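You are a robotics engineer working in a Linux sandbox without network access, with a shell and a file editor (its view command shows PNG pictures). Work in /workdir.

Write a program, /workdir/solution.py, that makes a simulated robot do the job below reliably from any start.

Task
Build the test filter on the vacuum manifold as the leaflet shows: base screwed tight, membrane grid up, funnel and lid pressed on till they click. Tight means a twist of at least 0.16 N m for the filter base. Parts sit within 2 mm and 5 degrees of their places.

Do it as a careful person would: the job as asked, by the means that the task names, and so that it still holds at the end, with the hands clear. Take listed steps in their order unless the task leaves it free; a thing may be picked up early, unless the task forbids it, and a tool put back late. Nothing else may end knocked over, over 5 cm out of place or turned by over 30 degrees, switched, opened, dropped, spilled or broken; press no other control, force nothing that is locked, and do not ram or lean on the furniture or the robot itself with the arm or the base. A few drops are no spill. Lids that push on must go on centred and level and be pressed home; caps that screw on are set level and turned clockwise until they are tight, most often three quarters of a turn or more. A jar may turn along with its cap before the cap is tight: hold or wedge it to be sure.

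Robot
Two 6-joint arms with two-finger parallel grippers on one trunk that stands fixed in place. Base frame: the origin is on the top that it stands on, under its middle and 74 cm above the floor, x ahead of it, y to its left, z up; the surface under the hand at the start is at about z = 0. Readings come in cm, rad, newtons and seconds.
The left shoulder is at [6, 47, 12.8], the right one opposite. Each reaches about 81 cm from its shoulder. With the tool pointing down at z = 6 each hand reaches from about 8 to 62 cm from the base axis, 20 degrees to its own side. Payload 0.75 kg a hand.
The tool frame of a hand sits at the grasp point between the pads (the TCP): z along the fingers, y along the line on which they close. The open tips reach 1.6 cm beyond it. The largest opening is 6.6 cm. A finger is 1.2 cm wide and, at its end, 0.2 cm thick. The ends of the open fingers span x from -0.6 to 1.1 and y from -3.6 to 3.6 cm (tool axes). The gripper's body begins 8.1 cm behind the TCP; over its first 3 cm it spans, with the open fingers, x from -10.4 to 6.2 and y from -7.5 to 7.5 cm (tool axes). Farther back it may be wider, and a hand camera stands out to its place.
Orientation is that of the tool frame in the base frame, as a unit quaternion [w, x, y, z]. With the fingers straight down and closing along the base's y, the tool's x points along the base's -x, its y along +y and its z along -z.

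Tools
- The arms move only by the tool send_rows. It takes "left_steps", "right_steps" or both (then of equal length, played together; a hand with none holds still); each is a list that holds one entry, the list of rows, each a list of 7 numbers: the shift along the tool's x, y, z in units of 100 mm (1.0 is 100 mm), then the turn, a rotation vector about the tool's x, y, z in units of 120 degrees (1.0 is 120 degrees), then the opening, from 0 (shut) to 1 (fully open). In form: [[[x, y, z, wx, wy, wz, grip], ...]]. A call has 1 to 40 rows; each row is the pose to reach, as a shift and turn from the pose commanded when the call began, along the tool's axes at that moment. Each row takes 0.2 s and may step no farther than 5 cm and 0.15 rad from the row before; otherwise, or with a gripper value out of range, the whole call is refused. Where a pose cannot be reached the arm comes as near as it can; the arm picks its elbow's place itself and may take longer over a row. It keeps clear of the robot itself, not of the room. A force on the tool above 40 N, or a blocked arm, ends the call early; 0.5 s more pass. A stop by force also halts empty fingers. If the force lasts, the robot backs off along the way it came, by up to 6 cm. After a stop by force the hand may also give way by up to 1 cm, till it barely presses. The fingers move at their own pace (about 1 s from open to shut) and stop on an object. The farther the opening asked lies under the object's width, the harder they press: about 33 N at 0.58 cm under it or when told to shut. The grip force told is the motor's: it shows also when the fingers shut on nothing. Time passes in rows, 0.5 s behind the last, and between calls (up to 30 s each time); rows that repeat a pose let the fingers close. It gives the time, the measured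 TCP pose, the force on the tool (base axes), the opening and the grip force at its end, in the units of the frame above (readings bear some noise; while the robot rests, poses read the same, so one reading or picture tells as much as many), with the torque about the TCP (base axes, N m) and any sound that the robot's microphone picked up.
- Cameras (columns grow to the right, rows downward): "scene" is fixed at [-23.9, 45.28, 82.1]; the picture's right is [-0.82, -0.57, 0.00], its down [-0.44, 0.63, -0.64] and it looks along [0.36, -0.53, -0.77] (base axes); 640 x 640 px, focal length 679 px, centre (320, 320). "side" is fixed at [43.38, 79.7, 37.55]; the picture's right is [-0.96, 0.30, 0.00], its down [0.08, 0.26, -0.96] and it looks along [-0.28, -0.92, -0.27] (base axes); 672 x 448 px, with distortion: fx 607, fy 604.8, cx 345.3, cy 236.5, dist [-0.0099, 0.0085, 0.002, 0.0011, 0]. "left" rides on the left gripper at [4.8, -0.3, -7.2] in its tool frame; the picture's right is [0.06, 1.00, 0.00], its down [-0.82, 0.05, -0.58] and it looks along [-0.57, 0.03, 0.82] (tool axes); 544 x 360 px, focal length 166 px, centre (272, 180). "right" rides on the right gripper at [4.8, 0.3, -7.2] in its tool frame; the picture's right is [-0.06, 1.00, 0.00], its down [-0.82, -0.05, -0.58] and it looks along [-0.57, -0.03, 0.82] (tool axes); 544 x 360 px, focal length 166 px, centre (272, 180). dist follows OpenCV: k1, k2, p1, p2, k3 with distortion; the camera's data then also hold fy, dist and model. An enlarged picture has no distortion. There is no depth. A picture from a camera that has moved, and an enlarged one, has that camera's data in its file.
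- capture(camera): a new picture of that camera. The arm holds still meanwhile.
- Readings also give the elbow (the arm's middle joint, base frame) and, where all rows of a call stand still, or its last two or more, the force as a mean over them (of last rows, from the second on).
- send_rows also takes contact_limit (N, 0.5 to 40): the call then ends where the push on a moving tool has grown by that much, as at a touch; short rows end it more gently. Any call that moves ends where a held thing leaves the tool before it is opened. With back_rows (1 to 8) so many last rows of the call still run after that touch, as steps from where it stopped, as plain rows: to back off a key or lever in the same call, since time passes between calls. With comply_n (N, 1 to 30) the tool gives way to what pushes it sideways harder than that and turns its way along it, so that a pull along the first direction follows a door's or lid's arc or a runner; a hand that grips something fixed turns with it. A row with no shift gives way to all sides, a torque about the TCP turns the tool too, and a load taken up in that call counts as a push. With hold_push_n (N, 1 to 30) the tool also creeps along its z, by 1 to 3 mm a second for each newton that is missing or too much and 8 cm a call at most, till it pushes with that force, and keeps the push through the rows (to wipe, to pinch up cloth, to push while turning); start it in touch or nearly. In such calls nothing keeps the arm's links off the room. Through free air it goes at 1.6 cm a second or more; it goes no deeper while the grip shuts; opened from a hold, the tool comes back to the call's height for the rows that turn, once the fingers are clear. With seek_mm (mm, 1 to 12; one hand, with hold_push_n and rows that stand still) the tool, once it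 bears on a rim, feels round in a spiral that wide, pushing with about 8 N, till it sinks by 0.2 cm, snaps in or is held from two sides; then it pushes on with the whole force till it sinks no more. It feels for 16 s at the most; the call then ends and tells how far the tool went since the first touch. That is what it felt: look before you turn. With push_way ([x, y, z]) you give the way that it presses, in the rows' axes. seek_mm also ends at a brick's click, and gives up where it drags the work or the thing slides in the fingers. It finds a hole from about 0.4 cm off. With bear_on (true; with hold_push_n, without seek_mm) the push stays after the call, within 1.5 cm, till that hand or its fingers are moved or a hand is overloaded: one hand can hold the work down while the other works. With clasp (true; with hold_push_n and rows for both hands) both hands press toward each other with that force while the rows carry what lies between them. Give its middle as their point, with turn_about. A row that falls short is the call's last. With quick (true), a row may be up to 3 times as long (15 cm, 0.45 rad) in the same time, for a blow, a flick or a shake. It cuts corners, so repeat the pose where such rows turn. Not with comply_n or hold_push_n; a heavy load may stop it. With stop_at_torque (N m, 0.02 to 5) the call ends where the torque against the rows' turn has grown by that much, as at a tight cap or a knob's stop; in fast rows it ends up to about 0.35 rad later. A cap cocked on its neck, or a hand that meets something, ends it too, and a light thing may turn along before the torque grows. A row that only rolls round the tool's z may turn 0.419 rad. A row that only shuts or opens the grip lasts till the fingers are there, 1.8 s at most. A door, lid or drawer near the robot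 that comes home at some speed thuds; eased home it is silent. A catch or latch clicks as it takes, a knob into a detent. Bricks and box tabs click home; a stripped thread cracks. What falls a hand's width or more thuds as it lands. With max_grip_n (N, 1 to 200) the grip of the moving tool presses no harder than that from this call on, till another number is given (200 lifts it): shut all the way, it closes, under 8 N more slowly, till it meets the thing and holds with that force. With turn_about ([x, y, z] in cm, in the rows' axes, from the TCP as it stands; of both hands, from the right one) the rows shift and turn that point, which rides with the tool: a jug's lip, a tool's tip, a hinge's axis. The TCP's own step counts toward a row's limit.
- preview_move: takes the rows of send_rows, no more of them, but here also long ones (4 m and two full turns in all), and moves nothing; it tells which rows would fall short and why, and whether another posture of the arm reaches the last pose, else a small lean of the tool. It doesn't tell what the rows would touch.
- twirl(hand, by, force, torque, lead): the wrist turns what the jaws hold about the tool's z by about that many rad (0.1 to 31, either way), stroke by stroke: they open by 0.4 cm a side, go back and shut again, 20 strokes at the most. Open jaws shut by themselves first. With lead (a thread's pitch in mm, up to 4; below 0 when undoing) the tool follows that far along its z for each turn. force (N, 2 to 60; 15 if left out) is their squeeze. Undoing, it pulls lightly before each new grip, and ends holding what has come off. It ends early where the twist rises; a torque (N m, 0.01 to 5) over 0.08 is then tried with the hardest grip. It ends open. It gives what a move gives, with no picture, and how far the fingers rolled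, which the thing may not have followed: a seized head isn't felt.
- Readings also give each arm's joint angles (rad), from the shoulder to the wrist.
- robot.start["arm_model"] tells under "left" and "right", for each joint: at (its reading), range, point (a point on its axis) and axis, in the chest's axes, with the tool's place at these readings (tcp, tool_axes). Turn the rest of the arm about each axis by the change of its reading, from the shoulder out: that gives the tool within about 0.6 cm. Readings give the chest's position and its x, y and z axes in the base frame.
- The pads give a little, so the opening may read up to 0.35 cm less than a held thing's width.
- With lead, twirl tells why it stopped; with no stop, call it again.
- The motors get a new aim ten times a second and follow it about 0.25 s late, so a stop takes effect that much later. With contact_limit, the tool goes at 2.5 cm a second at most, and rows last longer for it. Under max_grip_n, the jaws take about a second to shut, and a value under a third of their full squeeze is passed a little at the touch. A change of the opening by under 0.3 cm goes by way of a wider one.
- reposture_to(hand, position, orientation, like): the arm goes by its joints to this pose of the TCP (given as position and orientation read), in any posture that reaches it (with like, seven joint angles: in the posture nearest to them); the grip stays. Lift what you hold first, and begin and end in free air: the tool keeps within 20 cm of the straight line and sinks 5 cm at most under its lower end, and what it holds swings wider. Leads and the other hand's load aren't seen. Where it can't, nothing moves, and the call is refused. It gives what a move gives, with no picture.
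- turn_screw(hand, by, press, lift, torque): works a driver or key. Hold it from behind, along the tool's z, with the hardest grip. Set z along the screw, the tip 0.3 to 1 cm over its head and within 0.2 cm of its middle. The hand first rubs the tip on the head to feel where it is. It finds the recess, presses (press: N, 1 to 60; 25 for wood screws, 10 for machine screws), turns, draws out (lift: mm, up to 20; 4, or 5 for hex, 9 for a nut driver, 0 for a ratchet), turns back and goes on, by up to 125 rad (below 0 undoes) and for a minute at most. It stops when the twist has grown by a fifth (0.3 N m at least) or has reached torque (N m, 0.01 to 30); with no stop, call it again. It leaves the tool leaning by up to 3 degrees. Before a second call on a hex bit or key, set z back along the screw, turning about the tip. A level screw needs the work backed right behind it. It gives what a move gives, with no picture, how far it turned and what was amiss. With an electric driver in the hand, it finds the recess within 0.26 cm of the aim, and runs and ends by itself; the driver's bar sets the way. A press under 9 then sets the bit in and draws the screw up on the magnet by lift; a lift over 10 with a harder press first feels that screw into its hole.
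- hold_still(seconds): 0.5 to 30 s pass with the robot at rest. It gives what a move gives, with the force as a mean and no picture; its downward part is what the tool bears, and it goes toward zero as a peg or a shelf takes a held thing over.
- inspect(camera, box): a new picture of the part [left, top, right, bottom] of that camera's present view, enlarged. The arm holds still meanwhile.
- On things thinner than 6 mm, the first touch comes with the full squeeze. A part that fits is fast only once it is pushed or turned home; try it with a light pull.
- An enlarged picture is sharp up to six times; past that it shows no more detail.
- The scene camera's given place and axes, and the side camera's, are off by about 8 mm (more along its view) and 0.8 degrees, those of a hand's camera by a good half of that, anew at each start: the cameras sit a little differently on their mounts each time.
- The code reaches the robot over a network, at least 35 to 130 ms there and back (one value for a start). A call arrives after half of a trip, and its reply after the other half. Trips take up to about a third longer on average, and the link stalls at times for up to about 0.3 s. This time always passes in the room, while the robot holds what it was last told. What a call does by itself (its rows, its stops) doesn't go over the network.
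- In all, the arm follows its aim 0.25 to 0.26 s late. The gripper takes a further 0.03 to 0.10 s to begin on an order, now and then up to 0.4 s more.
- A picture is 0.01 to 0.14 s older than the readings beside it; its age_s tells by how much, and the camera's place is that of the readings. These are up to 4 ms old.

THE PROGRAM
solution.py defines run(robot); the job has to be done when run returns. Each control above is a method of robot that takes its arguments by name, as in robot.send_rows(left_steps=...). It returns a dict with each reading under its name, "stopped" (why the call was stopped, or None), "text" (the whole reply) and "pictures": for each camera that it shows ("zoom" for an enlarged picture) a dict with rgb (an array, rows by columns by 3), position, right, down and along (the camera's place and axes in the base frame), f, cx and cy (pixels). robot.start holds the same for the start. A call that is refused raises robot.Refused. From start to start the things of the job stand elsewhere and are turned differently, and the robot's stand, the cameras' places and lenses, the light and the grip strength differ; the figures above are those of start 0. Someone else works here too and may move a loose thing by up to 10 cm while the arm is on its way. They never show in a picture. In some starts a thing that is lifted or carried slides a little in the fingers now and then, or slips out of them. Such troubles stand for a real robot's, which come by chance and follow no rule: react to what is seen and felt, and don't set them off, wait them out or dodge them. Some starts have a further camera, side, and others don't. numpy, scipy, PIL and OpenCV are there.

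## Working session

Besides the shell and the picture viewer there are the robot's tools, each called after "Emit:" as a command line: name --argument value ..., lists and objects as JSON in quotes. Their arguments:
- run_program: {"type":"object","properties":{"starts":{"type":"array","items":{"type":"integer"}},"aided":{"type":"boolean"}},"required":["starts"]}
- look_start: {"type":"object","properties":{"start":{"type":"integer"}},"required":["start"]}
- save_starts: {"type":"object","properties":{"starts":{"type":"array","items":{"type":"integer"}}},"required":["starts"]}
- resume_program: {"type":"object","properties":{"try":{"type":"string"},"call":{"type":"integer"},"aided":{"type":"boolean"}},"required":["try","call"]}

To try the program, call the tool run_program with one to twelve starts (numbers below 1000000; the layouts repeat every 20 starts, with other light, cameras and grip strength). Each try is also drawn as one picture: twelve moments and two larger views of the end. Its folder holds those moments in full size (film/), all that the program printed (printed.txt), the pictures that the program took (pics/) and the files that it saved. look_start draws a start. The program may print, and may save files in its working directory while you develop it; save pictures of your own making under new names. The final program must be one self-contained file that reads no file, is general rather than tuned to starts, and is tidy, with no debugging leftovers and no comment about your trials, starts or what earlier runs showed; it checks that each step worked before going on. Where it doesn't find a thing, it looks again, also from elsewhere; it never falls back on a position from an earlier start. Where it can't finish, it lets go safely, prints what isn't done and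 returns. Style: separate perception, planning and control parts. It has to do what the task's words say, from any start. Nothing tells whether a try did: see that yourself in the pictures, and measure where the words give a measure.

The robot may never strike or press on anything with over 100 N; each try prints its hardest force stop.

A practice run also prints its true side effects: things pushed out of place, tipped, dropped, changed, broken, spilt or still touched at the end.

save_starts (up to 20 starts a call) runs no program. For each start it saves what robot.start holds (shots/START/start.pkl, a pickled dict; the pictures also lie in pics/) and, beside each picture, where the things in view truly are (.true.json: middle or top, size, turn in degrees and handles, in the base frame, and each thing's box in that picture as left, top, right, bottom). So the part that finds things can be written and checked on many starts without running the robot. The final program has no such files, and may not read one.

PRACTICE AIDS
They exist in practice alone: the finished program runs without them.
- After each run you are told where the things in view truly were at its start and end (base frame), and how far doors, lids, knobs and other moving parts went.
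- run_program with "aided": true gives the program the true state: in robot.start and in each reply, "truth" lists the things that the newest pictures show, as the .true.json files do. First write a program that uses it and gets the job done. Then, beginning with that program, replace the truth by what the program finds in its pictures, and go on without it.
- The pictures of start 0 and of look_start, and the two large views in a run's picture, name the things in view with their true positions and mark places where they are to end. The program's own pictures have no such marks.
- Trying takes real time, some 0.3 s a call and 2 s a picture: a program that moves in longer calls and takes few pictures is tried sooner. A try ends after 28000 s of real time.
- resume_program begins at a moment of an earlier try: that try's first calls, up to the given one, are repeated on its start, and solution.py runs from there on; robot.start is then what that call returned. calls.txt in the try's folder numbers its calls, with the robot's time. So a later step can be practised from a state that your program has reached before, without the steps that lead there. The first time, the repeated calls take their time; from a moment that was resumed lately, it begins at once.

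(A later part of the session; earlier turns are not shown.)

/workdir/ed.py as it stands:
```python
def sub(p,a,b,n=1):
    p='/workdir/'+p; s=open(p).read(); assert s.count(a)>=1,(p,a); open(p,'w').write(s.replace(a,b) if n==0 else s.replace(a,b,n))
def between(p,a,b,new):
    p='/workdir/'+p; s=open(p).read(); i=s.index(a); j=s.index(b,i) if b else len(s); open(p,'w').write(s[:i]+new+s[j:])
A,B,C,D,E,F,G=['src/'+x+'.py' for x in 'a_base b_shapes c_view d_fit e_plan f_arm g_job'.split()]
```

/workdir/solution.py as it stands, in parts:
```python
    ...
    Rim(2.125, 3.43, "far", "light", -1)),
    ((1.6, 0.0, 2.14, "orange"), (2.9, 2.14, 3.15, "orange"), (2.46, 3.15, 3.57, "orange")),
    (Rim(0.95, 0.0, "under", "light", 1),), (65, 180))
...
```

```bash
cd /workdir; cat src/f_arm.py; cat dev.py hooks.py lg mk.sh
```

```text
# ======================================================================================
# Control: the cameras and the arms
# ======================================================================================


class Trouble(Exception):
    """A step has not worked."""


class Link:
    """Passes calls on to the robot, and counts the snap fits that are heard to be fast."""

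    def __init__(self, robot):
        self.robot, self.start = robot, robot.start
        self.clicks = self.pops = 0

    @property
    def snaps(self):
        return self.clicks - self.pops

    def call(self, name, **arguments):
        try:
            reply = getattr(self.robot, name)(**arguments)
        except self.robot.Refused as refusal:
            raise Trouble(f"the robot has refused a call ({refusal})") from refusal
        heard = " ".join(re.findall("heard:.*", reply["text"]))
        self.clicks += heard.count("snap") + heard.count("click")
        self.pops += heard.count("pop")
        return reply


class Eye:
    """A camera, and the pose of what carries it."""
    sight = 2.0             # how far aside its measures can be trusted, in heights of the camera

    def __init__(self, link, name, pose=np.eye(4)):
        picture = link.start["pictures"][name]
        self.link, self.name, self.pose = link, name, pose
        self.mount = inverse(pose) @ camera_pose(picture)       # where the robot says it sits on its carrier
        self.camera = self.mount                                # where it has been measured to sit
        self.bench = bench_colour(picture["rgb"])
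        self.wide = View(picture, self.bench, np.eye(4))

    def look(self, points=None):
        """A view in the base frame, enlarged about the points if any are given."""
        if points is None:
            picture = self.link.call("capture", camera=self.name)["pictures"][self.name]
        else:
            box = zoom_box(self.wide.project(apply(inverse(self.pose @ self.camera), points)), self.wide.size)
            picture = self.link.call("inspect", camera=self.name, box=box)["pictures"]["zoom"]
        self.pose = camera_pose(picture) @ inverse(self.mount)
        return View(picture, self.bench, self.pose @ self.camera)

    def fingers(self):
        return []

    def measure_part(self, part, guess, shift, tilt, search):
        view = self.look(apply(guess, part_body(part, 0.5 + 0.7 * search)))
        hidden = cover(view, [] if part is FUNNEL else self.fingers())
        fallen = part.drums and tilt_of(guess) > 0.5
        return fit_shape(view, lambda eye: solid_contours(part, eye) if fallen else rim_contours(part.rims, eye),
                         guess, shift, tilt, search, hidden)

    def identify(self, part, spot, any_way_up=False):
        """The part's pose, if a close look shows it at that spot."""
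        fit = self.measure_part(part, upright(spot), (1.5, 1.5, 0.3), 0.05, 1.0)
        if any_way_up and part.lies and fit.support < 0.8:
            view = self.look(spot + part_body(part, 3.5))
            other = fit_any_way_up(view, part, spot, cover(view, self.fingers()))
            fit = other if tilt_of(other.pose) > 0.5 and other.support > 0.6 else fit
        if fit.support < 0.5 or fit.count < 30:
            return None
        if part is DISC and self.identify(RING, spot) is not None:      # the membrane has the same outline
            return None
        return fit.pose


class Arm(Eye):
    """An arm with the camera on its gripper. All poses are as this arm reads them."""
    sight = 1.2

    def __init__(self, link, hand):
        self.hand, self.opening = hand, 1.0
        self.note(link.start)
        super().__init__(link, hand, self.pose)
        self.home = pointing_down(FEET[hand] * (0, 0.9, 0) + (21, 0, 30), 0)

    def note(self, reply):
        w, *xyz = reply[f"{self.hand}_orientation"]
        self.pose = make_pose(reply[f"{self.hand}_position"], Rotation.from_quat([*xyz, w]).as_matrix())
        self.width, self.elbow = reply[f"{self.hand}_width"], np.array(reply[f"{self.hand}_elbow"])
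        self.force = np.array(reply[f"{self.hand}_ft_force"])
        return reply

    # ---- moving -----------------------------------------------------------------------

    def steps(self, path, origin):
        rows, last = [], np.zeros(3)
        for leg in (inverse(origin) @ pose for pose in path):
            vector = turn_vector(leg[:3, :3])
            if np.linalg.norm(vector - last) > np.pi:       # more than half a turn from the origin
                vector *= 1 - 2 * np.pi / np.linalg.norm(vector)
            rows.append([*leg[:3, 3] / 10, *vector / (2 * np.pi / 3), self.opening])
            last = vector
        return {f"{self.hand}_steps": [np.array(rows).tolist()]}

    def send(self, path, origin, **options):
        return self.note(self.link.call("send_rows", **self.steps(path, origin), **options))

    def preview(self, route):
        """What the robot has against a route; nothing if it is in reach."""
        path = fill_in([self.pose] + route, 8.0, 0.5)
        text = self.link.call("preview_move", **self.steps(path, self.pose))["text"]
        return text if "fall short" in text else ""

    def follow(self, route, stride=3.0, **options):
        """Moves along straight legs through these poses."""
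        path = [self.pose] + fill_in([self.pose] + route, stride)
        for first in range(0, len(path) - 1, 40):
            reply = self.send(path[first + 1:first + 41], path[first], **options)
            if reply["stopped"]:
                raise Trouble(reply["stopped"])

    def settle(self, goal, across, along, stride=0.5, slack=3.5):
        """Creeps to a pose, against the joints' friction, till the readings agree with it.

        It rises or sinks in short strides, and only while it is in line with the goal. It gives
        up where it trails the way down by more than the slack.
        """
        start, asked = self.pose[2, 3], 0.0
        for _ in range(14 + int(abs(goal[2, 3] - start) / stride)):
            error = offset(self.pose, goal)
            if aside(self.pose, goal) < across and abs(error[2]) < along and np.linalg.norm(error[3:]) < 0.02:
                return
            step = error * (0.8, 0.8, 0.8, 0.4, 0.4, 0.7)
            step[2] = np.clip(step[2], -stride, stride) * (aside(self.pose, goal) < across + 0.12)
            asked += step[2]
            if self.pose[2, 3] - start - asked > slack:
                return
            self.follow([make_pose(self.pose[:3, 3] + step[:3], turn(step[3:]) @ self.pose[:3, :3])], 1.0)

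    def guide(self, aim, gaps, across):
        """Comes down to each of these heights over a goal that aim() measures anew; gives the goal."""
        goal = aim()
        for gap in gaps:
            for _ in range(3):
                self.settle(over(goal, self.pose, gap), across + 0.03 * gap, 0.12 + 0.1 * gap)
                goal = aim()
                if aside(self.pose, over(goal, self.pose, gap)) < 2 * across + 0.03 * gap:
                    break
        return goal

    def grip(self, width):
        self.opening = float(np.clip(width / OPENING, 0, 1))
        self.send([self.pose] * 3, self.pose)

    def push(self, force, **options):
        """Bears straight down with that force."""
        self.send([self.pose] * 7, self.pose, hold_push_n=force, push_way=(-self.pose[2, :3]).tolist(), **options)

    def swing(self, angle):
        """Swings the tool down about a point of the upper arm.

        That loads shoulder and elbow as a force from straight below does, and leaves the wrist
        slack, so that what the fingers press on is not shoved sideways.
        """
        pivot = make_pose(0.6 * (FEET[self.hand] + UP * SHOULDER) + 0.4 * self.elbow)
        axis = turn(UP * bearing(self.hand, self.pose[:3, 3]))[:, 1]
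        angles = np.linspace(0, angle, int(abs(angle) / 0.02) + 2)[1:]
        self.send([pivot @ make_pose(rotation=turn(axis * a)) @ inverse(pivot) @ self.pose for a in angles], self.pose)

    def roll(self, angle, pace, **options):
        """Turns clockwise about the tool's own axis, by that pace a row; tells whether it has been stopped."""
        angles = np.linspace(0, angle, int(abs(angle) / pace) + 2)[1:]
        path = [self.pose @ make_pose(rotation=turn((0, 0, angle))) for angle in angles]
        return bool(self.send(path, self.pose, **options)["stopped"])

    # ---- looking ----------------------------------------------------------------------

    def fingers(self):
        return [apply(self.pose, body) for body in finger_bodies(self.width)]

    def calibrate(self):
        """Measures where the camera sits from how it sees the open fingertips."""
        self.bench = bench_colour(self.look().rgb)
        view = self.look(apply(self.pose, [(x, y, z) for x in (-1, 2) for y in (-5, 5) for z in (-1, 2.5)]))
        fit = fit_shape(view, lambda eye: finger_contours(self.width), self.pose, 0.5, 0.008, 1.5)
        if fit.support > 0.6:
            self.camera = inverse(fit.pose) @ view.camera
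        return fit.support > 0.6

    def measure_manifold(self, guess, built, search, load=None):
        """Fits the manifold's plate; then tilts that pose till the parts built on it fit as well."""
        view = self.look(apply(guess, rectangle(*PLATE[:2] + 1 + 0.6 * search, PLATE[2], 2)))
        carried = [apply(load.pose, part_body(load.part))] if load else []
        hidden = cover(view, self.fingers() + carried + [apply(guess, body) for body in manifold_bodies(built)])
        fit = fit_shape(view, lambda eye: plate_contours(), guess, (2, 2, 0.5), 0.1, search, hidden)
        if built:
            hidden = cover(view, self.fingers() + ([] if load and load.part is FUNNEL else carried))
            stack = refine_shape(view, lambda eye: stack_contours(built, eye), fit.pose, 0.01, 0.02,
                                 view.focal / 14, hidden)
            fit.pose = stack.pose if stack.count > 12 else fit.pose
        return fit

"""dev-only hooks: logs every call and saves every fit with an overlay"""
import pickle, cv2, numpy as np, os, sys, time
np.set_printoptions(precision=2, suppress=True, linewidth=170)
OUT=open('log.txt','a'); N=[0]; CALL=[0]; TRUTH={}
def pr(*a): print(f'[{CALL[0]}]',*a,file=OUT,flush=True)
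def tr(part):
    t=TRUTH.get(part.name.split()[-1]); return '' if t is None else f"T{t['centre'][:2]} z{t['foot_top_z'][0]} tilt{t['tilt']} yaw{t['yaw']}"
KEYS=('position','orientation','ft_force','mean force','ft_torque','width','grip_force','joint angles','elbow')
class Spy:
    def __init__(s,r): s._r=r; s.start=r.start; s.Refused=r.Refused; s._t(r.start)
    def _t(s,r):
        for t in r.get('truth') or []: TRUTH[t['name'].split()[-1]]=t
    def __getattr__(s,n):
        def f(**k):
            r=getattr(s._r,n)(**k); CALL[0]+=1; s._t(r)
            ex=[l for l in r['text'].split('\n') if not l.startswith(('time','chest','left joints','right joints','every row','stops so far','stopped')) and not l.split(':')[0].endswith(KEYS)]
            o={a:b for a,b in k.items() if 'steps' not in a and a not in('contact_limit','push_way')}
            if n=='preview_move':
                if ex: pr('preview',ex[0][22:100])
            elif n in('inspect','capture'):
                if 'heard' in r['text']: pr(n,[l for l in ex if 'heard' in l])
            else:
                h='left' if 'left_steps' in k or k.get('hand')=='left' else 'right'
                if ex or r['stopped'] or o: pr('CALL',n if n!='send_rows' else '',o or '',('STOP '+r['stopped']) if r['stopped'] else '',[e[:120] for e in ex] or '',*[r.get(f'{h}_{x}','') for x in('position','ft_force','ft_torque','width')])
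                else: pr('      .',h[0],len(k[h+'_steps'][0]),*[r.get(f'{h}_{x}','') for x in('position','ft_force','ft_torque','width')])
            return r
        return f
def overlay(G,view,cs,F,hidden):
    img=cv2.resize(view.rgb[:,:,::-1],None,fx=2,fy=2,interpolation=cv2.INTER_CUBIC)
    for c in cs:
        U=view.project(G['apply'](F.pose,c.points)); H=view.sample(hidden,U) if hidden is not None else 0*U[:,0]
        for u,h in zip(U,H):
            if np.all(abs(u)<1e4): cv2.circle(img,tuple(int(x) for x in np.round(((u+0.5)*2-0.5)*16)),36,(255,255,0) if h>.5 else (0,0,255),-1,cv2.LINE_AA,4)
    cv2.putText(img,f"{F.support:.2f} {F.count} t{np.degrees(G['tilt_of'](F.pose)):.0f}",(5,90),0,1.5,(0,255,255),3); return img
def hook(G):
    fit=G['fit_shape']
    def fit_shape(view,shape,guess,shift,tilt,search=0.0,hidden=None,**k):
        F=fit(view,shape,guess,shift,tilt,search,hidden,**k); N[0]+=1; fr=sys._getframe(1); part=fr.f_locals.get('part')
        what=part.name.split()[-1] if part else fr.f_code.co_name.split('_')[-1]
        name=f'f{N[0]:03d}_{what}_{fr.f_back.f_code.co_name}'
        img=overlay(G,view,shape(G['apply'](G['inverse'](F.pose),view.camera[:3,3])),F,hidden); cv2.imwrite(name+'.jpg',img,[cv2.IMWRITE_JPEG_QUALITY,80])
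        arm=fr.f_locals.get('self')
        pickle.dump(dict(pic=view.picture,bench=view.bench,camera=view.camera,guess=guess,pose=F.pose,hidden=None if hidden is None else np.packbits(hidden>.5),args=(shift,tilt,search),truth=dict(TRUTH),call=CALL[0],support=F.support,tool=getattr(arm,'pose',None),hand=getattr(arm,'name',None),width=getattr(arm,'width',None)),open(name+'.pk','wb'))
        pr('  ',name,f'sup {F.support:.2f} n {F.count}','pos',F.pose[:3,3],'d',F.pose[:3,3]-guess[:3,3],'tilt',np.degrees(G['turn_between'](G['UP'],F.pose[:3,2]))[:2].round(1),tr(part) if part else '')
        return F
    G['fit_shape']=fit_shape
    anyw=G['fit_any_way_up']
    def fit_any(view,part,spot,hidden):
        F=anyw(view,part,spot,hidden); N[0]+=1; name=f'f{N[0]:03d}_{part.name.split()[-1]}_any'
        img=overlay(G,view,G['solid_contours'](part,G['apply'](G['inverse'](F.pose),view.camera[:3,3])),F,hidden); cv2.imwrite(name+'.jpg',img,[cv2.IMWRITE_JPEG_QUALITY,80])
        pickle.dump(dict(pic=view.picture,bench=view.bench,camera=view.camera,spot=spot,pose=F.pose,hidden=np.packbits(hidden>.5),truth=dict(TRUTH),call=CALL[0],support=F.support),open(name+'.pk','wb'))
        pr('  ',name,f'sup {F.support:.2f} n {F.count}','mid',G['apply'](F.pose,G['UP']*part.height/2),'tilt %.0f'%np.degrees(G['tilt_of'](F.pose)),tr(part)); return F
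    G['fit_any_way_up']=fit_any
    init=G['View'].__init__
    def vinit(s,picture,bench,camera=None): init(s,picture,bench,camera); s.picture=picture; s.bench=bench
    G['View'].__init__=vinit
    def wrap(cls,name,after=None,before=None):
        f=getattr(G.get(cls),name,None)
        if f is None: return
        def g(s,*a,**k):
            c=CALL[0]
            if before: before(s,*a,**k)
            try: r=f(s,*a,**k)
            except G['Trouble'] as t:
                if not getattr(t,'seen',0): t.seen=1; pr('!!!',name,t)
                raise
            if after: after(s,r,CALL[0]-c,*a,**k)
            return r
        setattr(G[cls],name,g)
    deg=lambda P:np.degrees(P[:2,2]).round(1)
    wrap('Arm','settle',lambda s,r,n,goal,*a,**k:pr('   settle',n,'err mm',(G['offset'](goal,s.pose)[:3]*10).round(1),'deg %.1f'%np.degrees(np.linalg.norm(G['offset'](goal,s.pose)[3:]))))
    cur=[None]
    def begin(s,p): cur[0]=p; pr('=====',p.name,tr(p))
    wrap('Job','install',before=begin)
    wrap('Job','go_over',lambda s,r,n,arm,part,spot,*a:pr('over',arm.hand,spot[:3,3],r and 'yaw %.0f lean %.0f'%(np.degrees(r[0]),np.degrees(G['lean'](r[1]))),n,'calls'))
    wrap('Job','measure_hold',lambda s,r,n,*a,**k:pr('   hold',G['inverse'](s.load.hold)[:3,3],deg(G['inverse'](s.load.hold)),s.load.arm.width))
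    wrap('Job','misfit',lambda s,r,n,*a:pr('misfit',r[:3,3],deg(r),tr(s.load.part)))
    wrap('Job','placed',lambda s,r,n,m:pr('PLACED',m[:3,3],deg(m),'snaps',s.link.snaps,tr(cur[0])))
    wrap('Job','survey',lambda s,r,n,eye,*a,**k:pr('seen',eye.name,r,n,{p.name.split()[-1]:x[:2,3].round(1).tolist() for p,x in s.bench.poses.items()}))
    wrap('Job','prepare',lambda s,r,n:pr('SITE',s.bench.site[:2,3],s.bench.manifold[:2,3],'shift',(s.scene.camera-s.scene.mount)[:2,3]))
    for n in('stroke','put_down','set_on','recover','grasp','release','press_lid','refasten_funnel','finish'): wrap('Job',n,before=lambda s,*a,n=n,**k:pr(n))
    run=G['run']
    def run2(robot):
        t=time.time(); c=time.process_time()
        try: run(Spy(robot))
        finally: pr('END real %.0f cpu %.0f'%(time.time()-t,time.process_time()-c))
    G['run']=run2


import sys; sys.path.insert(0,'/workdir')
import dev; dev.hook(globals())
#!/bin/bash
# brief log: ./lg runs/NNN_startS [extra-regex]
grep -aE "=====|!!!|PLACED|heard|STOP|END|put_down|twirl|${2:-zzzz}" $1/log.txt | cut -c1-${W:-170}
#!/bin/bash
cd /workdir; cat src/[a-y]_*.py > core.py; cat core.py "$@" > solution.py; python3 -m py_compile solution.py
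```

```bash
cd /workdir; cat src/g_job.py
```

```text
# ======================================================================================
# Control: the job
# ======================================================================================

LOOKOUTS = (((22, 32), 45), ((24, 20), -140), ((20, 12), 100), ((26, 26), -40))    # place and roll (degrees)
TIGHT = 0.22                # N m
SWING = 1.35                # of the wrist to either side, when it turns the base
PUSHES = (4, 7, 10, 13, 16, 20, 25)
PUSHED_IN = (BASE, FUNNEL)  # the other parts sink into their seats by themselves
ATTEMPTS = 12


@dataclass
class Load:
    arm: Arm
    part: Part
    hold: np.ndarray
    resting: bool = True        # it would stay where it is if the fingers opened

    @property
    def pose(self):
        return self.arm.pose @ inverse(self.hold)


class Job:
    def __init__(self, robot):
        self.link = Link(robot)
        self.arms = {hand: Arm(self.link, hand) for hand in FEET}
        self.scene = Eye(self.link, "scene")
        self.builder = None                 # the arm nearer to the manifold
        self.bench = Bench()
        self.load = None

    # ---- finding things ---------------------------------------------------------------

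    def nearer_arm(self, pose):
        return self.arms["left" if pose[1, 3] > 0 else "right"]

    def prepare(self):
        """Parks the arms, measures their cameras, and finds the manifold and the easel."""
        for arm in self.arms.values():
            arm.follow([make_pose((-4, 0, 4)) @ arm.pose, arm.home])
            if not arm.calibrate():
                raise Trouble(f"the {arm.hand} camera does not show the fingertips")
        bench, view = self.bench, self.scene.look()
        rough, easel = search_manifold(view), search_easel(view)
        bench.easel, site = easel_blocks(easel), rough
        for _ in range(3):
            self.builder = arm = self.nearer_arm(site)
            self.clear_away(arm)
            self.travel(arm, pointing_down(site[:3, 3] + (1, 0, 21), 0))
            fit = arm.measure_manifold(search_manifold(arm.look()), bench.built, 2.0)
            site = levelled(fit.pose, arm.pose[2, 3])
            if fit.support > 0.7 and self.nearer_arm(site) is arm:
                break
        else:
            raise Trouble("the manifold was not found")
        shift = make_pose((site[:3, 3] - rough[:3, 3]) * (aside(site, rough) < 7))
        self.scene.camera = shift @ self.scene.mount
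        bench.site, bench.manifold, bench.easel = site, fit.pose, easel_blocks(shift @ easel)
        self.survey(arm)

    def survey(self, eye, sought=None):
        """Notes the loose parts that a camera shows; tells whether the one sought is among them."""
        bench, view, seen = self.bench, eye.look(), []
        spots, free = bench.open_spots(view.camera[:3, 3], eye.sight)
        for part in bench.loose:
            floor, count = (0.05, 6) if part is sought else (0.2, 1)
            for spot in search_part(view, part, spots, free, floor)[:count]:
                pose = eye.identify(part, spot, part is sought)
                if pose is not None:
                    bench.poses[part] = pose
                    seen.append(part)
                    break
        return sought in seen

    def locate(self, part):
        """Looks for a loose part from above; if its place is still not known, with each hand."""
        bench = self.bench
        self.survey(self.scene, part)
        if part not in bench.poses:
            self.clear_away()
            self.survey(self.scene, part)
        for (x, y), roll in LOOKOUTS:
            for hand, side in (("left", 1), ("right", -1)):
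                if part not in bench.poses:
                    arm, place = self.arms[hand], np.array([x, side * y, 22.0])
                    self.clear_away(arm)
                    self.travel(arm, pointing_down(place, bearing(hand, place) - side * np.radians(roll)))
                    self.survey(arm, part)
        if part not in bench.poses:
            bench.misses = []
            bench.loose.remove(part)
            raise Trouble("it was not found on the bench")

    def measure_seat(self, part, search=0.6):
        fit = self.builder.measure_manifold(self.bench.manifold, self.bench.built, search, self.load)
        if fit.support < 0.6:
            raise Trouble("the manifold is not seen clearly")
        self.bench.manifold = fit.pose
        return self.bench.seat(part)

    def measure_hold(self):
        """Measures how the carried part lies in the fingers now."""
        load = self.load
        fit = load.arm.measure_part(load.part, load.pose, 0.3, 0.03, 0.6)
        if fit.support < 0.4 or load.arm.width < load.part.grip[0] - 0.8:
            raise Trouble("it is not in the fingers as it was")
        load.hold = inverse(fit.pose) @ load.arm.pose
        return load.hold

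    def find_on_stack(self, part):
        """The part's pose, if it lies on or about its seat."""
        arm = self.builder
        lookout = tool_pose(self.bench.seat(part), 0, raised(plain_hold(part), part.height - part.grip[1] + 2))
        if aside(arm.pose, lookout) > 1.5:
            self.clear_away(arm)
            self.travel(arm, lookout)
        elif abs(yaw_of(arm.pose)) > 0.1:
            arm.follow([halfway(arm.hand, arm.pose, lookout, lookout[:3, 3]), lookout])
        seat = self.measure_seat(part, 1.2)
        for search in (1.2, 3.0):
            fit = arm.measure_part(part, seat, 0.7, 0.1, search)
            if fit.support > 0.5:
                return fit.pose
        return None

    # ---- moving about -----------------------------------------------------------------

    def find_route(self, arm, goal, onward=(), tries=8):
        points, lowest = gripper_points(arm.width), FUNNEL.height + TIP + 2
        if self.load and self.load.arm is arm:
            points = np.vstack([points, apply(inverse(self.load.hold), part_body(self.load.part)[::3])])
            if all(part in self.bench.poses for part in self.bench.loose):
                lowest = points[:, 2].max() + 3
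        for route in route_choices(arm.hand, arm.pose, goal, self.bench.blocks(), points, lowest)[:tries]:
            objection = arm.preview(route + list(onward))
            if not objection:
                return route
            if onward and "no clear posture" in objection:
                break
        return None

    def travel(self, arm, goal):
        route = self.find_route(arm, goal, tries=20)
        if route is None:
            raise Trouble(f"the {arm.hand} arm has no clear route")
        arm.follow(route, 2.0 if self.load else 3.5)

    def clear_away(self, keep=None):
        for arm in self.arms.values():
            if arm is not keep and aside(arm.pose, arm.home) > 4:
                self.travel(arm, arm.home)

    def go_over(self, arm, part, pose, holds):
        """Brings the tool over a pose of a part, where it can come down with one of the holds; gives the stance."""
        self.clear_away(arm)
        for stance in stance_choices(arm.hand, pose, holds, self.bench.blocks(part), self.bench.tried):
            down = tool_pose(pose, *stance)
            height = 3 if self.load else reach_down(part, pose, down) + 6
            above = raised(down, min(height, ceiling(arm.hand, pose[:3, 3]) + 1 - down[2, 3]))
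            route = self.find_route(arm, above, [down, raised(down, -1.5)])
            if route:
                arm.follow(route, 2.0 if self.load else 3.5)
                return stance
        return None

    # ---- picking up and putting down --------------------------------------------------

    def grasp(self, arm, part, pose, yaw, hold):
        """Comes down round a part that is in view, and grips it."""
        def aim():
            nonlocal pose
            fit = arm.measure_part(part, pose, 0.5, 0.03, 0.6)
            if fit.support < 0.45:
                raise Trouble("it is not seen clearly")
            pose = fit.pose
            return tool_pose(pose, yaw, hold)

        goal = tool_pose(pose, yaw, hold)
        clear = reach_down(part, pose, goal)
        if arm.pose[2, 3] - goal[2, 3] > clear + 3:
            arm.follow([over(goal, arm.pose, clear + 2)], 0.7)
        arm.guide(aim, [clear + 0.7] + [clear - 1.3] * (clear > 2) + [0.0], 0.08)
        arm.grip(0)
        if abs(arm.width - part.grip[0] + 0.15) > 0.4:
            raise Trouble("the fingers have missed it")
        self.load = Load(arm, part, inverse(pose) @ arm.pose)

    def approach(self, part):
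        """Brings an arm over a loose part, the building arm if it can; gives the arm and its stance."""
        bench, holds = self.bench, [plain_hold(part, slant) for slant in SLANTS]
        for arm in sorted(self.arms.values(), key=lambda arm: arm is not self.builder):
            for _ in range(4):
                before = bench.poses[part]
                if ceiling(arm.hand, before[:3, 3]) < part.height + 6:
                    break
                arm.grip(part.grip[0] + 2.4)
                stance = self.go_over(arm, part, before, holds)
                if stance is None:
                    break
                if not self.survey(arm, part):
                    bench.strike_out(part)
                    raise Trouble("it is not where it was seen")
                down = tool_pose(bench.poses[part], *stance)
                if (aside(before, bench.poses[part]) < 2.5 and stance_room(down, bench.blocks(part)) > 0.3
                        and not arm.preview([down, raised(down, -1.5)])):
                    return arm, stance
        bench.strike_out(part)
        raise Trouble("neither arm gets at it")

    def pick_up(self, part):
        bench = self.bench
        self.locate(part)
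        arm, stance = self.approach(part)
        bench.tried.append(tool_pose(bench.poses[part], *stance))
        self.grasp(arm, part, bench.poses[part], *stance)
        bench.loose.remove(part)
        del bench.poses[part]
        bench.misses, bench.tried = [], []
        self.lift(2)
        self.measure_hold()

    def lift(self, height):
        self.load.resting = False
        self.load.arm.settle(raised(self.load.arm.pose, height), 0.3, 0.5, 0.8)

    def release(self):
        """Opens the fingers and draws them straight up, clear of the part."""
        load, arm, self.load = self.load, self.load.arm, None
        clear = reach_down(load.part, load.pose, arm.pose) + 1.5
        arm.grip(load.part.grip[0] + 2.4)
        arm.settle(raised(arm.pose, clear), 0.2, 0.6)

    def put_down(self):
        """Stands the carried part on a free spot that the building arm reaches."""
        arm, part = self.load.arm, self.load.part
        for spot in free_spots(part, {arm.hand, self.builder.hand}, self.bench.blocks())[:6]:
            stance = self.go_over(arm, part, upright(spot), [setting_down(part, self.load.hold)])
            if stance:
                break
        else:
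            raise Trouble("there is no room to put it down")
        down = tool_pose(upright(spot), *stance)
        arm.settle(raised(down, 1.2), 0.3, 0.3, 0.8)
        arm.settle(raised(down, -1.5), 0.3, 0.1, 0.3, 1.1)
        self.bench.loose.append(part)
        self.bench.poses[part] = self.load.pose
        self.release()

    def let_go(self):
        if self.load and self.load.resting:
            self.release()
        elif self.load:
            self.put_down()

    # ---- building ---------------------------------------------------------------------

    def take(self, part):
        """Gets a good hold on the part with the building arm, wherever it is."""
        if not self.load and part not in self.bench.loose:
            pose = self.find_on_stack(part)
            if pose is None:
                self.bench.loose.append(part)
            else:
                return self.grasp(self.builder, part, pose, 0, plain_hold(part))
        for _ in range(6):
            if not self.load:
                self.pick_up(part)
            if self.load.arm is self.builder and lean(self.load.hold) < 0.07:
                return
            self.put_down()
        raise Trouble("the building arm gets no level hold on it")

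    def misfit(self):
        """The carried part's pose, as seen from its seat."""
        self.measure_hold()
        return inverse(self.measure_seat(self.load.part)) @ self.load.pose

    def has_entered(self):
        misfit = self.misfit()
        return np.hypot(*misfit[:2, 3]) < 0.3 and misfit[2, 3] < self.load.part.entry - 0.12

    def set_on(self):
        """Lowers the carried part, centred and level, into its seat."""
        load, arm, part = self.load, self.load.arm, self.load.part

        def aim():
            # Low over the base, the disc's mirroring side cannot be told from the recess.
            if part is not DISC or load.pose[2, 3] > self.bench.seat(part)[2, 3] + 1.0:
                self.measure_hold()
            return tool_pose(self.measure_seat(part) @ make_pose(UP * part.entry), 0, load.hold)

        if aside(load.pose, self.bench.seat(part)) > 1.5:
            self.lift(0)
            self.clear_away(arm)
            self.travel(arm, tool_pose(self.bench.seat(part) @ make_pose(UP * (part.entry + 3)), 0, load.hold))
            self.measure_seat(part, 2.0)
        elif part in PUSHED_IN and self.has_entered():
            return
        else:
            self.lift(1.5)
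        goal = arm.guide(aim, (1.0, 0.25), 0.05)
        arm.settle(raised(goal, -min(part.entry - 0.15, 0.45)), 0.08, 0.12, 0.2, 0.9)
        if part in PUSHED_IN:
            arm.push(3)
            if not self.has_entered():
                arm.push(4, seek_mm=3)
                if not self.has_entered():
                    raise Trouble("it has not entered its seat")
        elif aside(arm.pose, aim()) > 0.25:
            raise Trouble("it has strayed from its seat")
        load.resting = True

    def stroke(self, way):
        """Grips the base anew and turns it, clockwise (1) or back (-1); tells how far it has gone."""
        arm = self.builder
        arm.grip(OPENING)
        arm.roll(yaw_of(arm.pose) - way * SWING, 0.3)
        arm.grip(0)
        if arm.width < BASE.grip[0] - 0.8:
            raise Trouble("it is not in the fingers as it was")
        start = yaw_of(arm.pose)
        arm.roll(2 * way * SWING, 0.07, stop_at_torque=TIGHT if way > 0 else 3 * TIGHT)
        return abs(yaw_of(arm.pose) - start)

    def screw_tight(self):
        """Screws the base down till a new stroke is stopped at once; takes it off again if it jams."""
        arm = self.builder
        arm.roll(SWING, 0.07, stop_at_torque=TIGHT)
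        for strokes in range(1, 15):
            if self.stroke(1) < 0.4:
                arm.grip(OPENING)
                arm.roll(yaw_of(arm.pose), 0.3)
                arm.grip(0)
                if self.misfit()[2, 3] < 0.35:
                    return
                for _ in range(strokes):
                    self.stroke(-1)
                break
        self.lift(1.5)
        raise Trouble("it does not go down its thread")

    def press_funnel(self, snaps):
        """Presses the gripped funnel harder and harder, till so many snap fits are fast."""
        for force in PUSHES:
            if self.link.snaps < snaps:
                self.builder.push(force)

    def press_lid(self):
        """Presses on the lid's knob with the shut fingers, till it clicks."""
        arm, pose, clicks = self.builder, self.check_place(LID, 0.45), self.link.clicks
        arm.grip(0)
        arm.settle(tool_pose(pose, 0, pointing_down((0.1, 0, LID.height + TIP + 0.8), 0)), 0.1, 0.25)
        swung = 0.0
        while self.link.clicks == clicks and arm.force[2] < 25 and swung < 0.2:
            arm.swing(0.014)
            swung += 0.014
        arm.swing(-swung - 0.08)
        arm.grip(OPENING)

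    def refasten_funnel(self):
        """Grips the funnel under the lid and presses it home again."""
        arm, pose = self.builder, self.check_place(LID, 0.45)
        yaw, snaps = bearing(arm.hand, pose[:3, 3]), self.link.snaps
        arm.grip(OPENING)
        arm.follow([pointing_down(arm.pose[:3, 3], yaw)])
        self.grasp(arm, CAPPED, arm.measure_part(LID, pose, 0.7, 0.1, 1.2).pose, yaw, plain_hold(CAPPED))
        self.press_funnel(snaps + 1)
        self.release()

    def close_lid(self, lid):
        """Presses the lid on. That may tear the funnel loose, which is heard as a pop."""
        self.let_go()
        for press in (self.press_lid, self.refasten_funnel):
            if self.link.snaps < 2:
                press()
        self.check_place(lid)
        if self.link.snaps < 2:
            raise Trouble("it has not clicked")

    def check_place(self, part, proud=0.2):
        """Looks that the part sits centred and level, and at most so far proud of its seat; gives its pose."""
        pose = self.find_on_stack(part)
        if pose is None:
            raise Trouble("it is not on its seat")
        misfit = inverse(self.bench.seat(part)) @ pose
        self.placed(misfit)
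        if np.hypot(*misfit[:2, 3]) > 0.22 or not -0.3 < misfit[2, 3] < proud or tilt_of(misfit) > 0.085:
            raise Trouble("it does not sit right")
        return pose

    def placed(self, misfit):
        pass

    def install(self, part):
        self.take(part)
        self.set_on()
        if part is BASE:
            self.screw_tight()
        elif part is FUNNEL:
            self.press_funnel(1)
        self.release()
        self.check_place(part, 0.45 if part is LID else 0.2)
        if part is FUNNEL and self.link.snaps < 1:
            raise Trouble("it has not clicked")

    def recover(self, part):
        """After a step has failed: notes a lost part, and draws empty fingers back from the bench."""
        if self.load:
            arm = self.load.arm
            arm.grip(0)
            if arm.width > part.grip[0] - 0.8:
                return
            self.load = None
            if aside(arm.pose, self.bench.manifold) > 6:
                self.bench.loose.append(part)
        for arm in self.arms.values():
            if arm.opening < 0.5 or arm.pose[2, 3] < 12:
                arm.grip(OPENING)
                arm.settle(raised(arm.pose, 3), 0.3, 0.6)
                arm.follow([raised(arm.pose, 3)])
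                self.survey(arm, part)

    def persist(self, step, part):
        """Tries a step till it has worked; every third time it begins with empty hands."""
        for attempt in range(ATTEMPTS):
            try:
                if attempt % 3 == 0:
                    self.let_go()
                return step(part)
            except Trouble as trouble:
                print(f"{part.name}: {trouble}")
                self.recover(part)
        raise Trouble(f"the {part.name} could not be fitted")

    def build(self):
        self.prepare()
        for part in PARTS:
            self.persist(self.install, part)
            if part is LID:
                self.persist(self.close_lid, part)
            self.bench.built.append(part)

    def finish(self):
        """Lets go of what is carried, and parks both arms."""
        self.let_go()
        self.clear_away()


def run(robot):
    job = Job(robot)
    for stage in (job.build, job.finish):
        try:
            stage()
        except Trouble as trouble:
            print(f"Stopped: {trouble}.")
    missing = [part.name for part in PARTS if part not in job.bench.built]
    print(f"Not done: {', '.join(missing)}." if missing else "The filter is built.")
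```

```bash
cd /workdir; python3 - <<'E'
from ed import *
sub(B,'((1.6, 0.0, 2.14, "orange")','((1.8, 0.0, 2.14, "orange")')
E
./mk.sh hooks.py && mkdir -p /tmp/sm && cd /tmp/sm && python3 -c "import runpy; runpy.run_path('/workdir/solution.py')" && echo ok
```

```text
ok
```

Emit:
run_program --starts '[81,82,86,93,96,80]' --aided true

```text
start 81: the program crashed; ended at 69 s after 70 calls; force stops 0; side effects: none; picture: runs/026_start81/film.png
truly, at the start (base frame, cm): support disc middle [32.0, 16.6, 0.5], turned -159.0 degrees; membrane ring middle [6.0, -33.7, 0.5], turned -25.0 degrees; filter base middle [1.5, -14.9, 1.8], turned -6.0 degrees; filter funnel middle [19.5, 15.7, 3.8], turned 66.0 degrees; vented lid middle [0.2, 23.3, 1.3], turned -119.0 degrees; leaflet middle [43.5, -14.8, 13.3], turned -103.0 degrees
truly, at the end (base frame, cm): support disc middle [32.0, 16.6, 0.5], turned -159.0 degrees; membrane ring middle [6.0, -33.7, 0.5], turned -25.0 degrees; filter base middle [1.5, -14.9, 1.8], turned -6.0 degrees; filter funnel middle [19.5, 15.7, 3.8], turned 66.0 degrees; vented lid middle [0.2, 23.3, 1.3], turned -119.0 degrees; leaflet middle [43.5, -14.8, 13.3], turned -103.0 degrees
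Traceback (most recent call last):
  File "/workdir/dev.py", line 85, in run2
    try: run(Spy(robot))
         ~~~^^^^^^^^^^^^
  File "solution.py", line 1493, in run
    stage()
    ~~~~~^^
  File "solution.py", line 1478, in build
    self.persist(self.install, part)
    ~~~~~~~~~~~~^^^^^^^^^^^^^^^^^^^^
  File "solution.py", line 1469, in persist
    return step(part)
  File "/workdir/dev.py", line 63, in g
    try: r=f(s,*a,**k)
           ~^^^^^^^^^^
  File "solution.py", line 1435, in install
    self.take(part)
    ~~~~~~~~~^^^^^^
  File "solution.py", line 1307, in take
    self.pick_up(part)
    ~~~~~~~~~~~~^^^^^^
  File "solution.py", line 1255, in pick_up
    self.grasp(arm, part, bench.poses[part], *stance)
    ~~~~~~~~~~^^^^^^^^^^^^^^^^^^^^^^^^^^^^^^^^^^^^^^^
  File "/workdir/dev.py", line 63, in g
    try: r=f(s,*a,**k)
           ~^^^^^^^^^^
  File "solution.py", line 1222, in grasp
    arm.guide(aim, [clear + 0.7] + [clear - 1.3] * (clear > 2) + [0.0], 0.08)
                                   ~~~~~~~~~~~~~~^~~~~~~~~~~~~
TypeError: can't multiply sequence by non-int of type 'numpy.bool'

start 82: the program crashed; ended at 26 s after 34 calls; force stops 0; side effects: none; picture: runs/026_start82/film.png
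truly, at the start (base frame, cm): support disc middle [20.0, 6.1, 0.5], turned 104.0 degrees; membrane ring middle [8.5, 22.5, 0.5], turned 56.0 degrees; filter base middle [17.5, 21.3, 1.8], turned 28.0 degrees; filter funnel middle [7.7, -12.4, 3.8], turned -51.0 degrees; vented lid middle [22.4, -9.0, 1.3], turned 22.0 degrees
truly, at the end (base frame, cm): support disc middle [20.0, 6.1, 0.5], turned 104.0 degrees; membrane ring middle [8.5, 22.5, 0.5], turned 56.0 degrees; filter base middle [24.0, 14.2, 1.8], turned 29.0 degrees; filter funnel middle [7.7, -12.4, 3.8], turned -51.0 degrees; vented lid middle [22.4, -9.0, 1.3], turned 22.0 degrees; leaflet middle [-18.1, -3.2, 13.3], turned 90.0 degrees
Traceback (most recent call last):
  File "/workdir/dev.py", line 85, in run2
    try: run(Spy(robot))
         ~~~^^^^^^^^^^^^
  File "solution.py", line 1493, in run
    stage()
    ~~~~~^^
  File "solution.py", line 1478, in build
    self.persist(self.install, part)
    ~~~~~~~~~~~~^^^^^^^^^^^^^^^^^^^^
  File "solution.py", line 1469, in persist
    return step(part)
  File "/workdir/dev.py", line 63, in g
    try: r=f(s,*a,**k)
           ~^^^^^^^^^^
  File "solution.py", line 1435, in install
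    self.take(part)
    ~~~~~~~~~^^^^^^
  File "solution.py", line 1307, in take
    self.pick_up(part)
    ~~~~~~~~~~~~^^^^^^
  File "solution.py", line 1255, in pick_up
    self.grasp(arm, part, bench.poses[part], *stance)
    ~~~~~~~~~~^^^^^^^^^^^^^^^^^^^^^^^^^^^^^^^^^^^^^^^
  File "/workdir/dev.py", line 63, in g
    try: r=f(s,*a,**k)
           ~^^^^^^^^^^
  File "solution.py", line 1222, in grasp
    arm.guide(aim, [clear + 0.7] + [clear - 1.3] * (clear > 2) + [0.0], 0.08)
                                   ~~~~~~~~~~~~~~^~~~~~~~~~~~~
TypeError: can't multiply sequence by non-int of type 'numpy.bool'

start 86: the program ran to its end; ended at 6 s after 5 calls; force stops 0; side effects: none; picture: runs/026_start86/film.png
truly, at the start (base frame, cm): support disc middle [7.4, 10.0, 0.5], turned -177.0 degrees; membrane ring middle [11.3, -23.1, 0.5], turned -93.0 degrees; filter base middle [10.8, -7.4, 1.8], turned 85.0 degrees; filter funnel middle [15.4, 16.0, 3.8], turned -48.0 degrees; vented lid middle [35.7, 10.1, 1.3], turned 85.0 degrees; leaflet middle [43.6, -18.9, 13.3], turned -91.0 degrees
truly, at the end (base frame, cm): support disc middle [7.4, 10.0, 0.5], turned -177.0 degrees; membrane ring middle [11.3, -23.1, 0.5], turned -93.0 degrees; filter base middle [10.8, -7.4, 1.8], turned 85.0 degrees; filter funnel middle [15.4, 16.0, 3.8], turned -48.0 degrees; vented lid middle [35.7, 10.1, 1.3], turned 85.0 degrees; leaflet middle [43.6, -18.9, 13.3], turned -91.0 degrees
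Stopped: the left camera does not show the fingertips.
Not done: filter base, support disc, membrane ring, filter funnel, vented lid.

start 93: the program crashed; ended at 29 s after 39 calls; force stops 0; side effects: none; picture: runs/026_start93/film.png
truly, at the start (base frame, cm): support disc middle [7.8, 7.1, 0.5], turned 143.0 degrees; membrane ring middle [28.8, 4.2, 0.5], turned -121.0 degrees; filter base middle [14.0, -9.1, 1.8], turned -40.0 degrees; filter funnel middle [26.6, 22.9, 3.8], turned -30.0 degrees; vented lid middle [19.3, 41.7, 1.3], turned -4.0 degrees; leaflet middle [46.4, -2.0, 13.3], turned -96.0 degrees
truly, at the end (base frame, cm): support disc middle [7.8, 7.1, 0.5], turned 143.0 degrees; membrane ring middle [28.8, 4.2, 0.5], turned -121.0 degrees; filter base middle [14.0, -9.1, 1.8], turned -40.0 degrees; filter funnel middle [26.6, 22.9, 3.8], turned -30.0 degrees; vented lid middle [19.3, 41.7, 1.3], turned -4.0 degrees; leaflet middle [46.4, -2.0, 13.3], turned -96.0 degrees
Traceback (most recent call last):
  File "/workdir/dev.py", line 85, in run2
    try: run(Spy(robot))
         ~~~^^^^^^^^^^^^
  File "solution.py", line 1493, in run
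    stage()
    ~~~~~^^
  File "solution.py", line 1478, in build
    self.persist(self.install, part)
    ~~~~~~~~~~~~^^^^^^^^^^^^^^^^^^^^
  File "solution.py", line 1469, in persist
    return step(part)
  File "/workdir/dev.py", line 63, in g
    try: r=f(s,*a,**k)
           ~^^^^^^^^^^
  File "solution.py", line 1435, in install
    self.take(part)
    ~~~~~~~~~^^^^^^
  File "solution.py", line 1307, in take
    self.pick_up(part)
    ~~~~~~~~~~~~^^^^^^
  File "solution.py", line 1255, in pick_up
    self.grasp(arm, part, bench.poses[part], *stance)
    ~~~~~~~~~~^^^^^^^^^^^^^^^^^^^^^^^^^^^^^^^^^^^^^^^
  File "/workdir/dev.py", line 63, in g
    try: r=f(s,*a,**k)
           ~^^^^^^^^^^
  File "solution.py", line 1222, in grasp
    arm.guide(aim, [clear + 0.7] + [clear - 1.3] * (clear > 2) + [0.0], 0.08)
                                   ~~~~~~~~~~~~~~^~~~~~~~~~~~~
TypeError: can't multiply sequence by non-int of type 'numpy.bool'

start 96: the program crashed; ended at 22 s after 30 calls; force stops 0; side effects: none; picture: runs/026_start96/film.png
truly, at the start (base frame, cm): support disc middle [28.0, 10.9, 0.5], turned 34.0 degrees; membrane ring middle [18.6, -24.2, 0.5], turned 106.0 degrees; filter base middle [26.9, -33.6, 1.8], turned 145.0 degrees; filter funnel middle [7.0, -11.0, 3.8], turned -91.0 degrees; vented lid middle [11.2, 9.9, 1.3], turned 48.0 degrees; leaflet middle [43.9, -14.9, 13.3], turned -87.0 degrees
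truly, at the end (base frame, cm): support disc middle [28.0, 10.9, 0.5], turned 34.0 degrees; membrane ring middle [18.6, -24.2, 0.5], turned 106.0 degrees; filter base middle [26.9, -33.6, 1.8], turned 145.0 degrees; filter funnel middle [7.0, -11.0, 3.8], turned -91.0 degrees; vented lid middle [11.2, 9.9, 1.3], turned 48.0 degrees; leaflet middle [43.9, -14.9, 13.3], turned -87.0 degrees
Traceback (most recent call last):
  File "/workdir/dev.py", line 85, in run2
    try: run(Spy(robot))
         ~~~^^^^^^^^^^^^
  File "solution.py", line 1493, in run
    stage()
    ~~~~~^^
  File "solution.py", line 1478, in build
    self.persist(self.install, part)
    ~~~~~~~~~~~~^^^^^^^^^^^^^^^^^^^^
  File "solution.py", line 1469, in persist
    return step(part)
  File "/workdir/dev.py", line 63, in g
    try: r=f(s,*a,**k)
           ~^^^^^^^^^^
  File "solution.py", line 1435, in install
    self.take(part)
    ~~~~~~~~~^^^^^^
  File "solution.py", line 1307, in take
    self.pick_up(part)
    ~~~~~~~~~~~~^^^^^^
  File "solution.py", line 1255, in pick_up
    self.grasp(arm, part, bench.poses[part], *stance)
    ~~~~~~~~~~^^^^^^^^^^^^^^^^^^^^^^^^^^^^^^^^^^^^^^^
  File "/workdir/dev.py", line 63, in g
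    try: r=f(s,*a,**k)
           ~^^^^^^^^^^
  File "solution.py", line 1222, in grasp
    arm.guide(aim, [clear + 0.7] + [clear - 1.3] * (clear > 2) + [0.0], 0.08)
                                   ~~~~~~~~~~~~~~^~~~~~~~~~~~~
TypeError: can't multiply sequence by non-int of type 'numpy.bool'

start 80: the program crashed; ended at 24 s after 33 calls; force stops 0; side effects: none; picture: runs/026_start80/film.png
truly, at the start (base frame, cm): support disc middle [31.2, 22.0, 0.5], turned 89.0 degrees; membrane ring middle [16.1, -36.8, 0.5], turned -167.0 degrees; filter base middle [28.6, -19.3, 1.8], turned 140.0 degrees; filter funnel middle [28.5, 1.0, 3.8], turned 145.0 degrees; vented lid middle [10.1, 32.0, 1.3], turned 159.0 degrees; leaflet middle [51.2, -4.2, 13.3], turned -89.0 degrees
truly, at the end (base frame, cm): support disc middle [31.2, 22.0, 0.5], turned 89.0 degrees; membrane ring middle [16.1, -36.8, 0.5], turned -167.0 degrees; filter base middle [28.6, -19.3, 1.8], turned 140.0 degrees; filter funnel middle [28.5, 1.0, 3.8], turned 145.0 degrees; vented lid middle [10.1, 32.0, 1.3], turned 159.0 degrees; leaflet middle [51.2, -4.2, 13.3], turned -89.0 degrees
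Traceback (most recent call last):
  File "/workdir/dev.py", line 85, in run2
    try: run(Spy(robot))
         ~~~^^^^^^^^^^^^
  File "solution.py", line 1493, in run
    stage()
    ~~~~~^^
  File "solution.py", line 1478, in build
    self.persist(self.install, part)
    ~~~~~~~~~~~~^^^^^^^^^^^^^^^^^^^^
  File "solution.py", line 1469, in persist
    return step(part)
  File "/workdir/dev.py", line 63, in g
    try: r=f(s,*a,**k)
           ~^^^^^^^^^^
  File "solution.py", line 1435, in install
    self.take(part)
    ~~~~~~~~~^^^^^^
  File "solution.py", line 1307, in take
    self.pick_up(part)
    ~~~~~~~~~~~~^^^^^^
  File "solution.py", line 1255, in pick_up
    self.grasp(arm, part, bench.poses[part], *stance)
    ~~~~~~~~~~^^^^^^^^^^^^^^^^^^^^^^^^^^^^^^^^^^^^^^^
  File "/workdir/dev.py", line 63, in g
    try: r=f(s,*a,**k)
           ~^^^^^^^^^^
  File "solution.py", line 1222, in grasp
    arm.guide(aim, [clear + 0.7] + [clear - 1.3] * (clear > 2) + [0.0], 0.08)
                                   ~~~~~~~~~~~~~~^~~~~~~~~~~~~
TypeError: can't multiply sequence by non-int of type 'numpy.bool'
```

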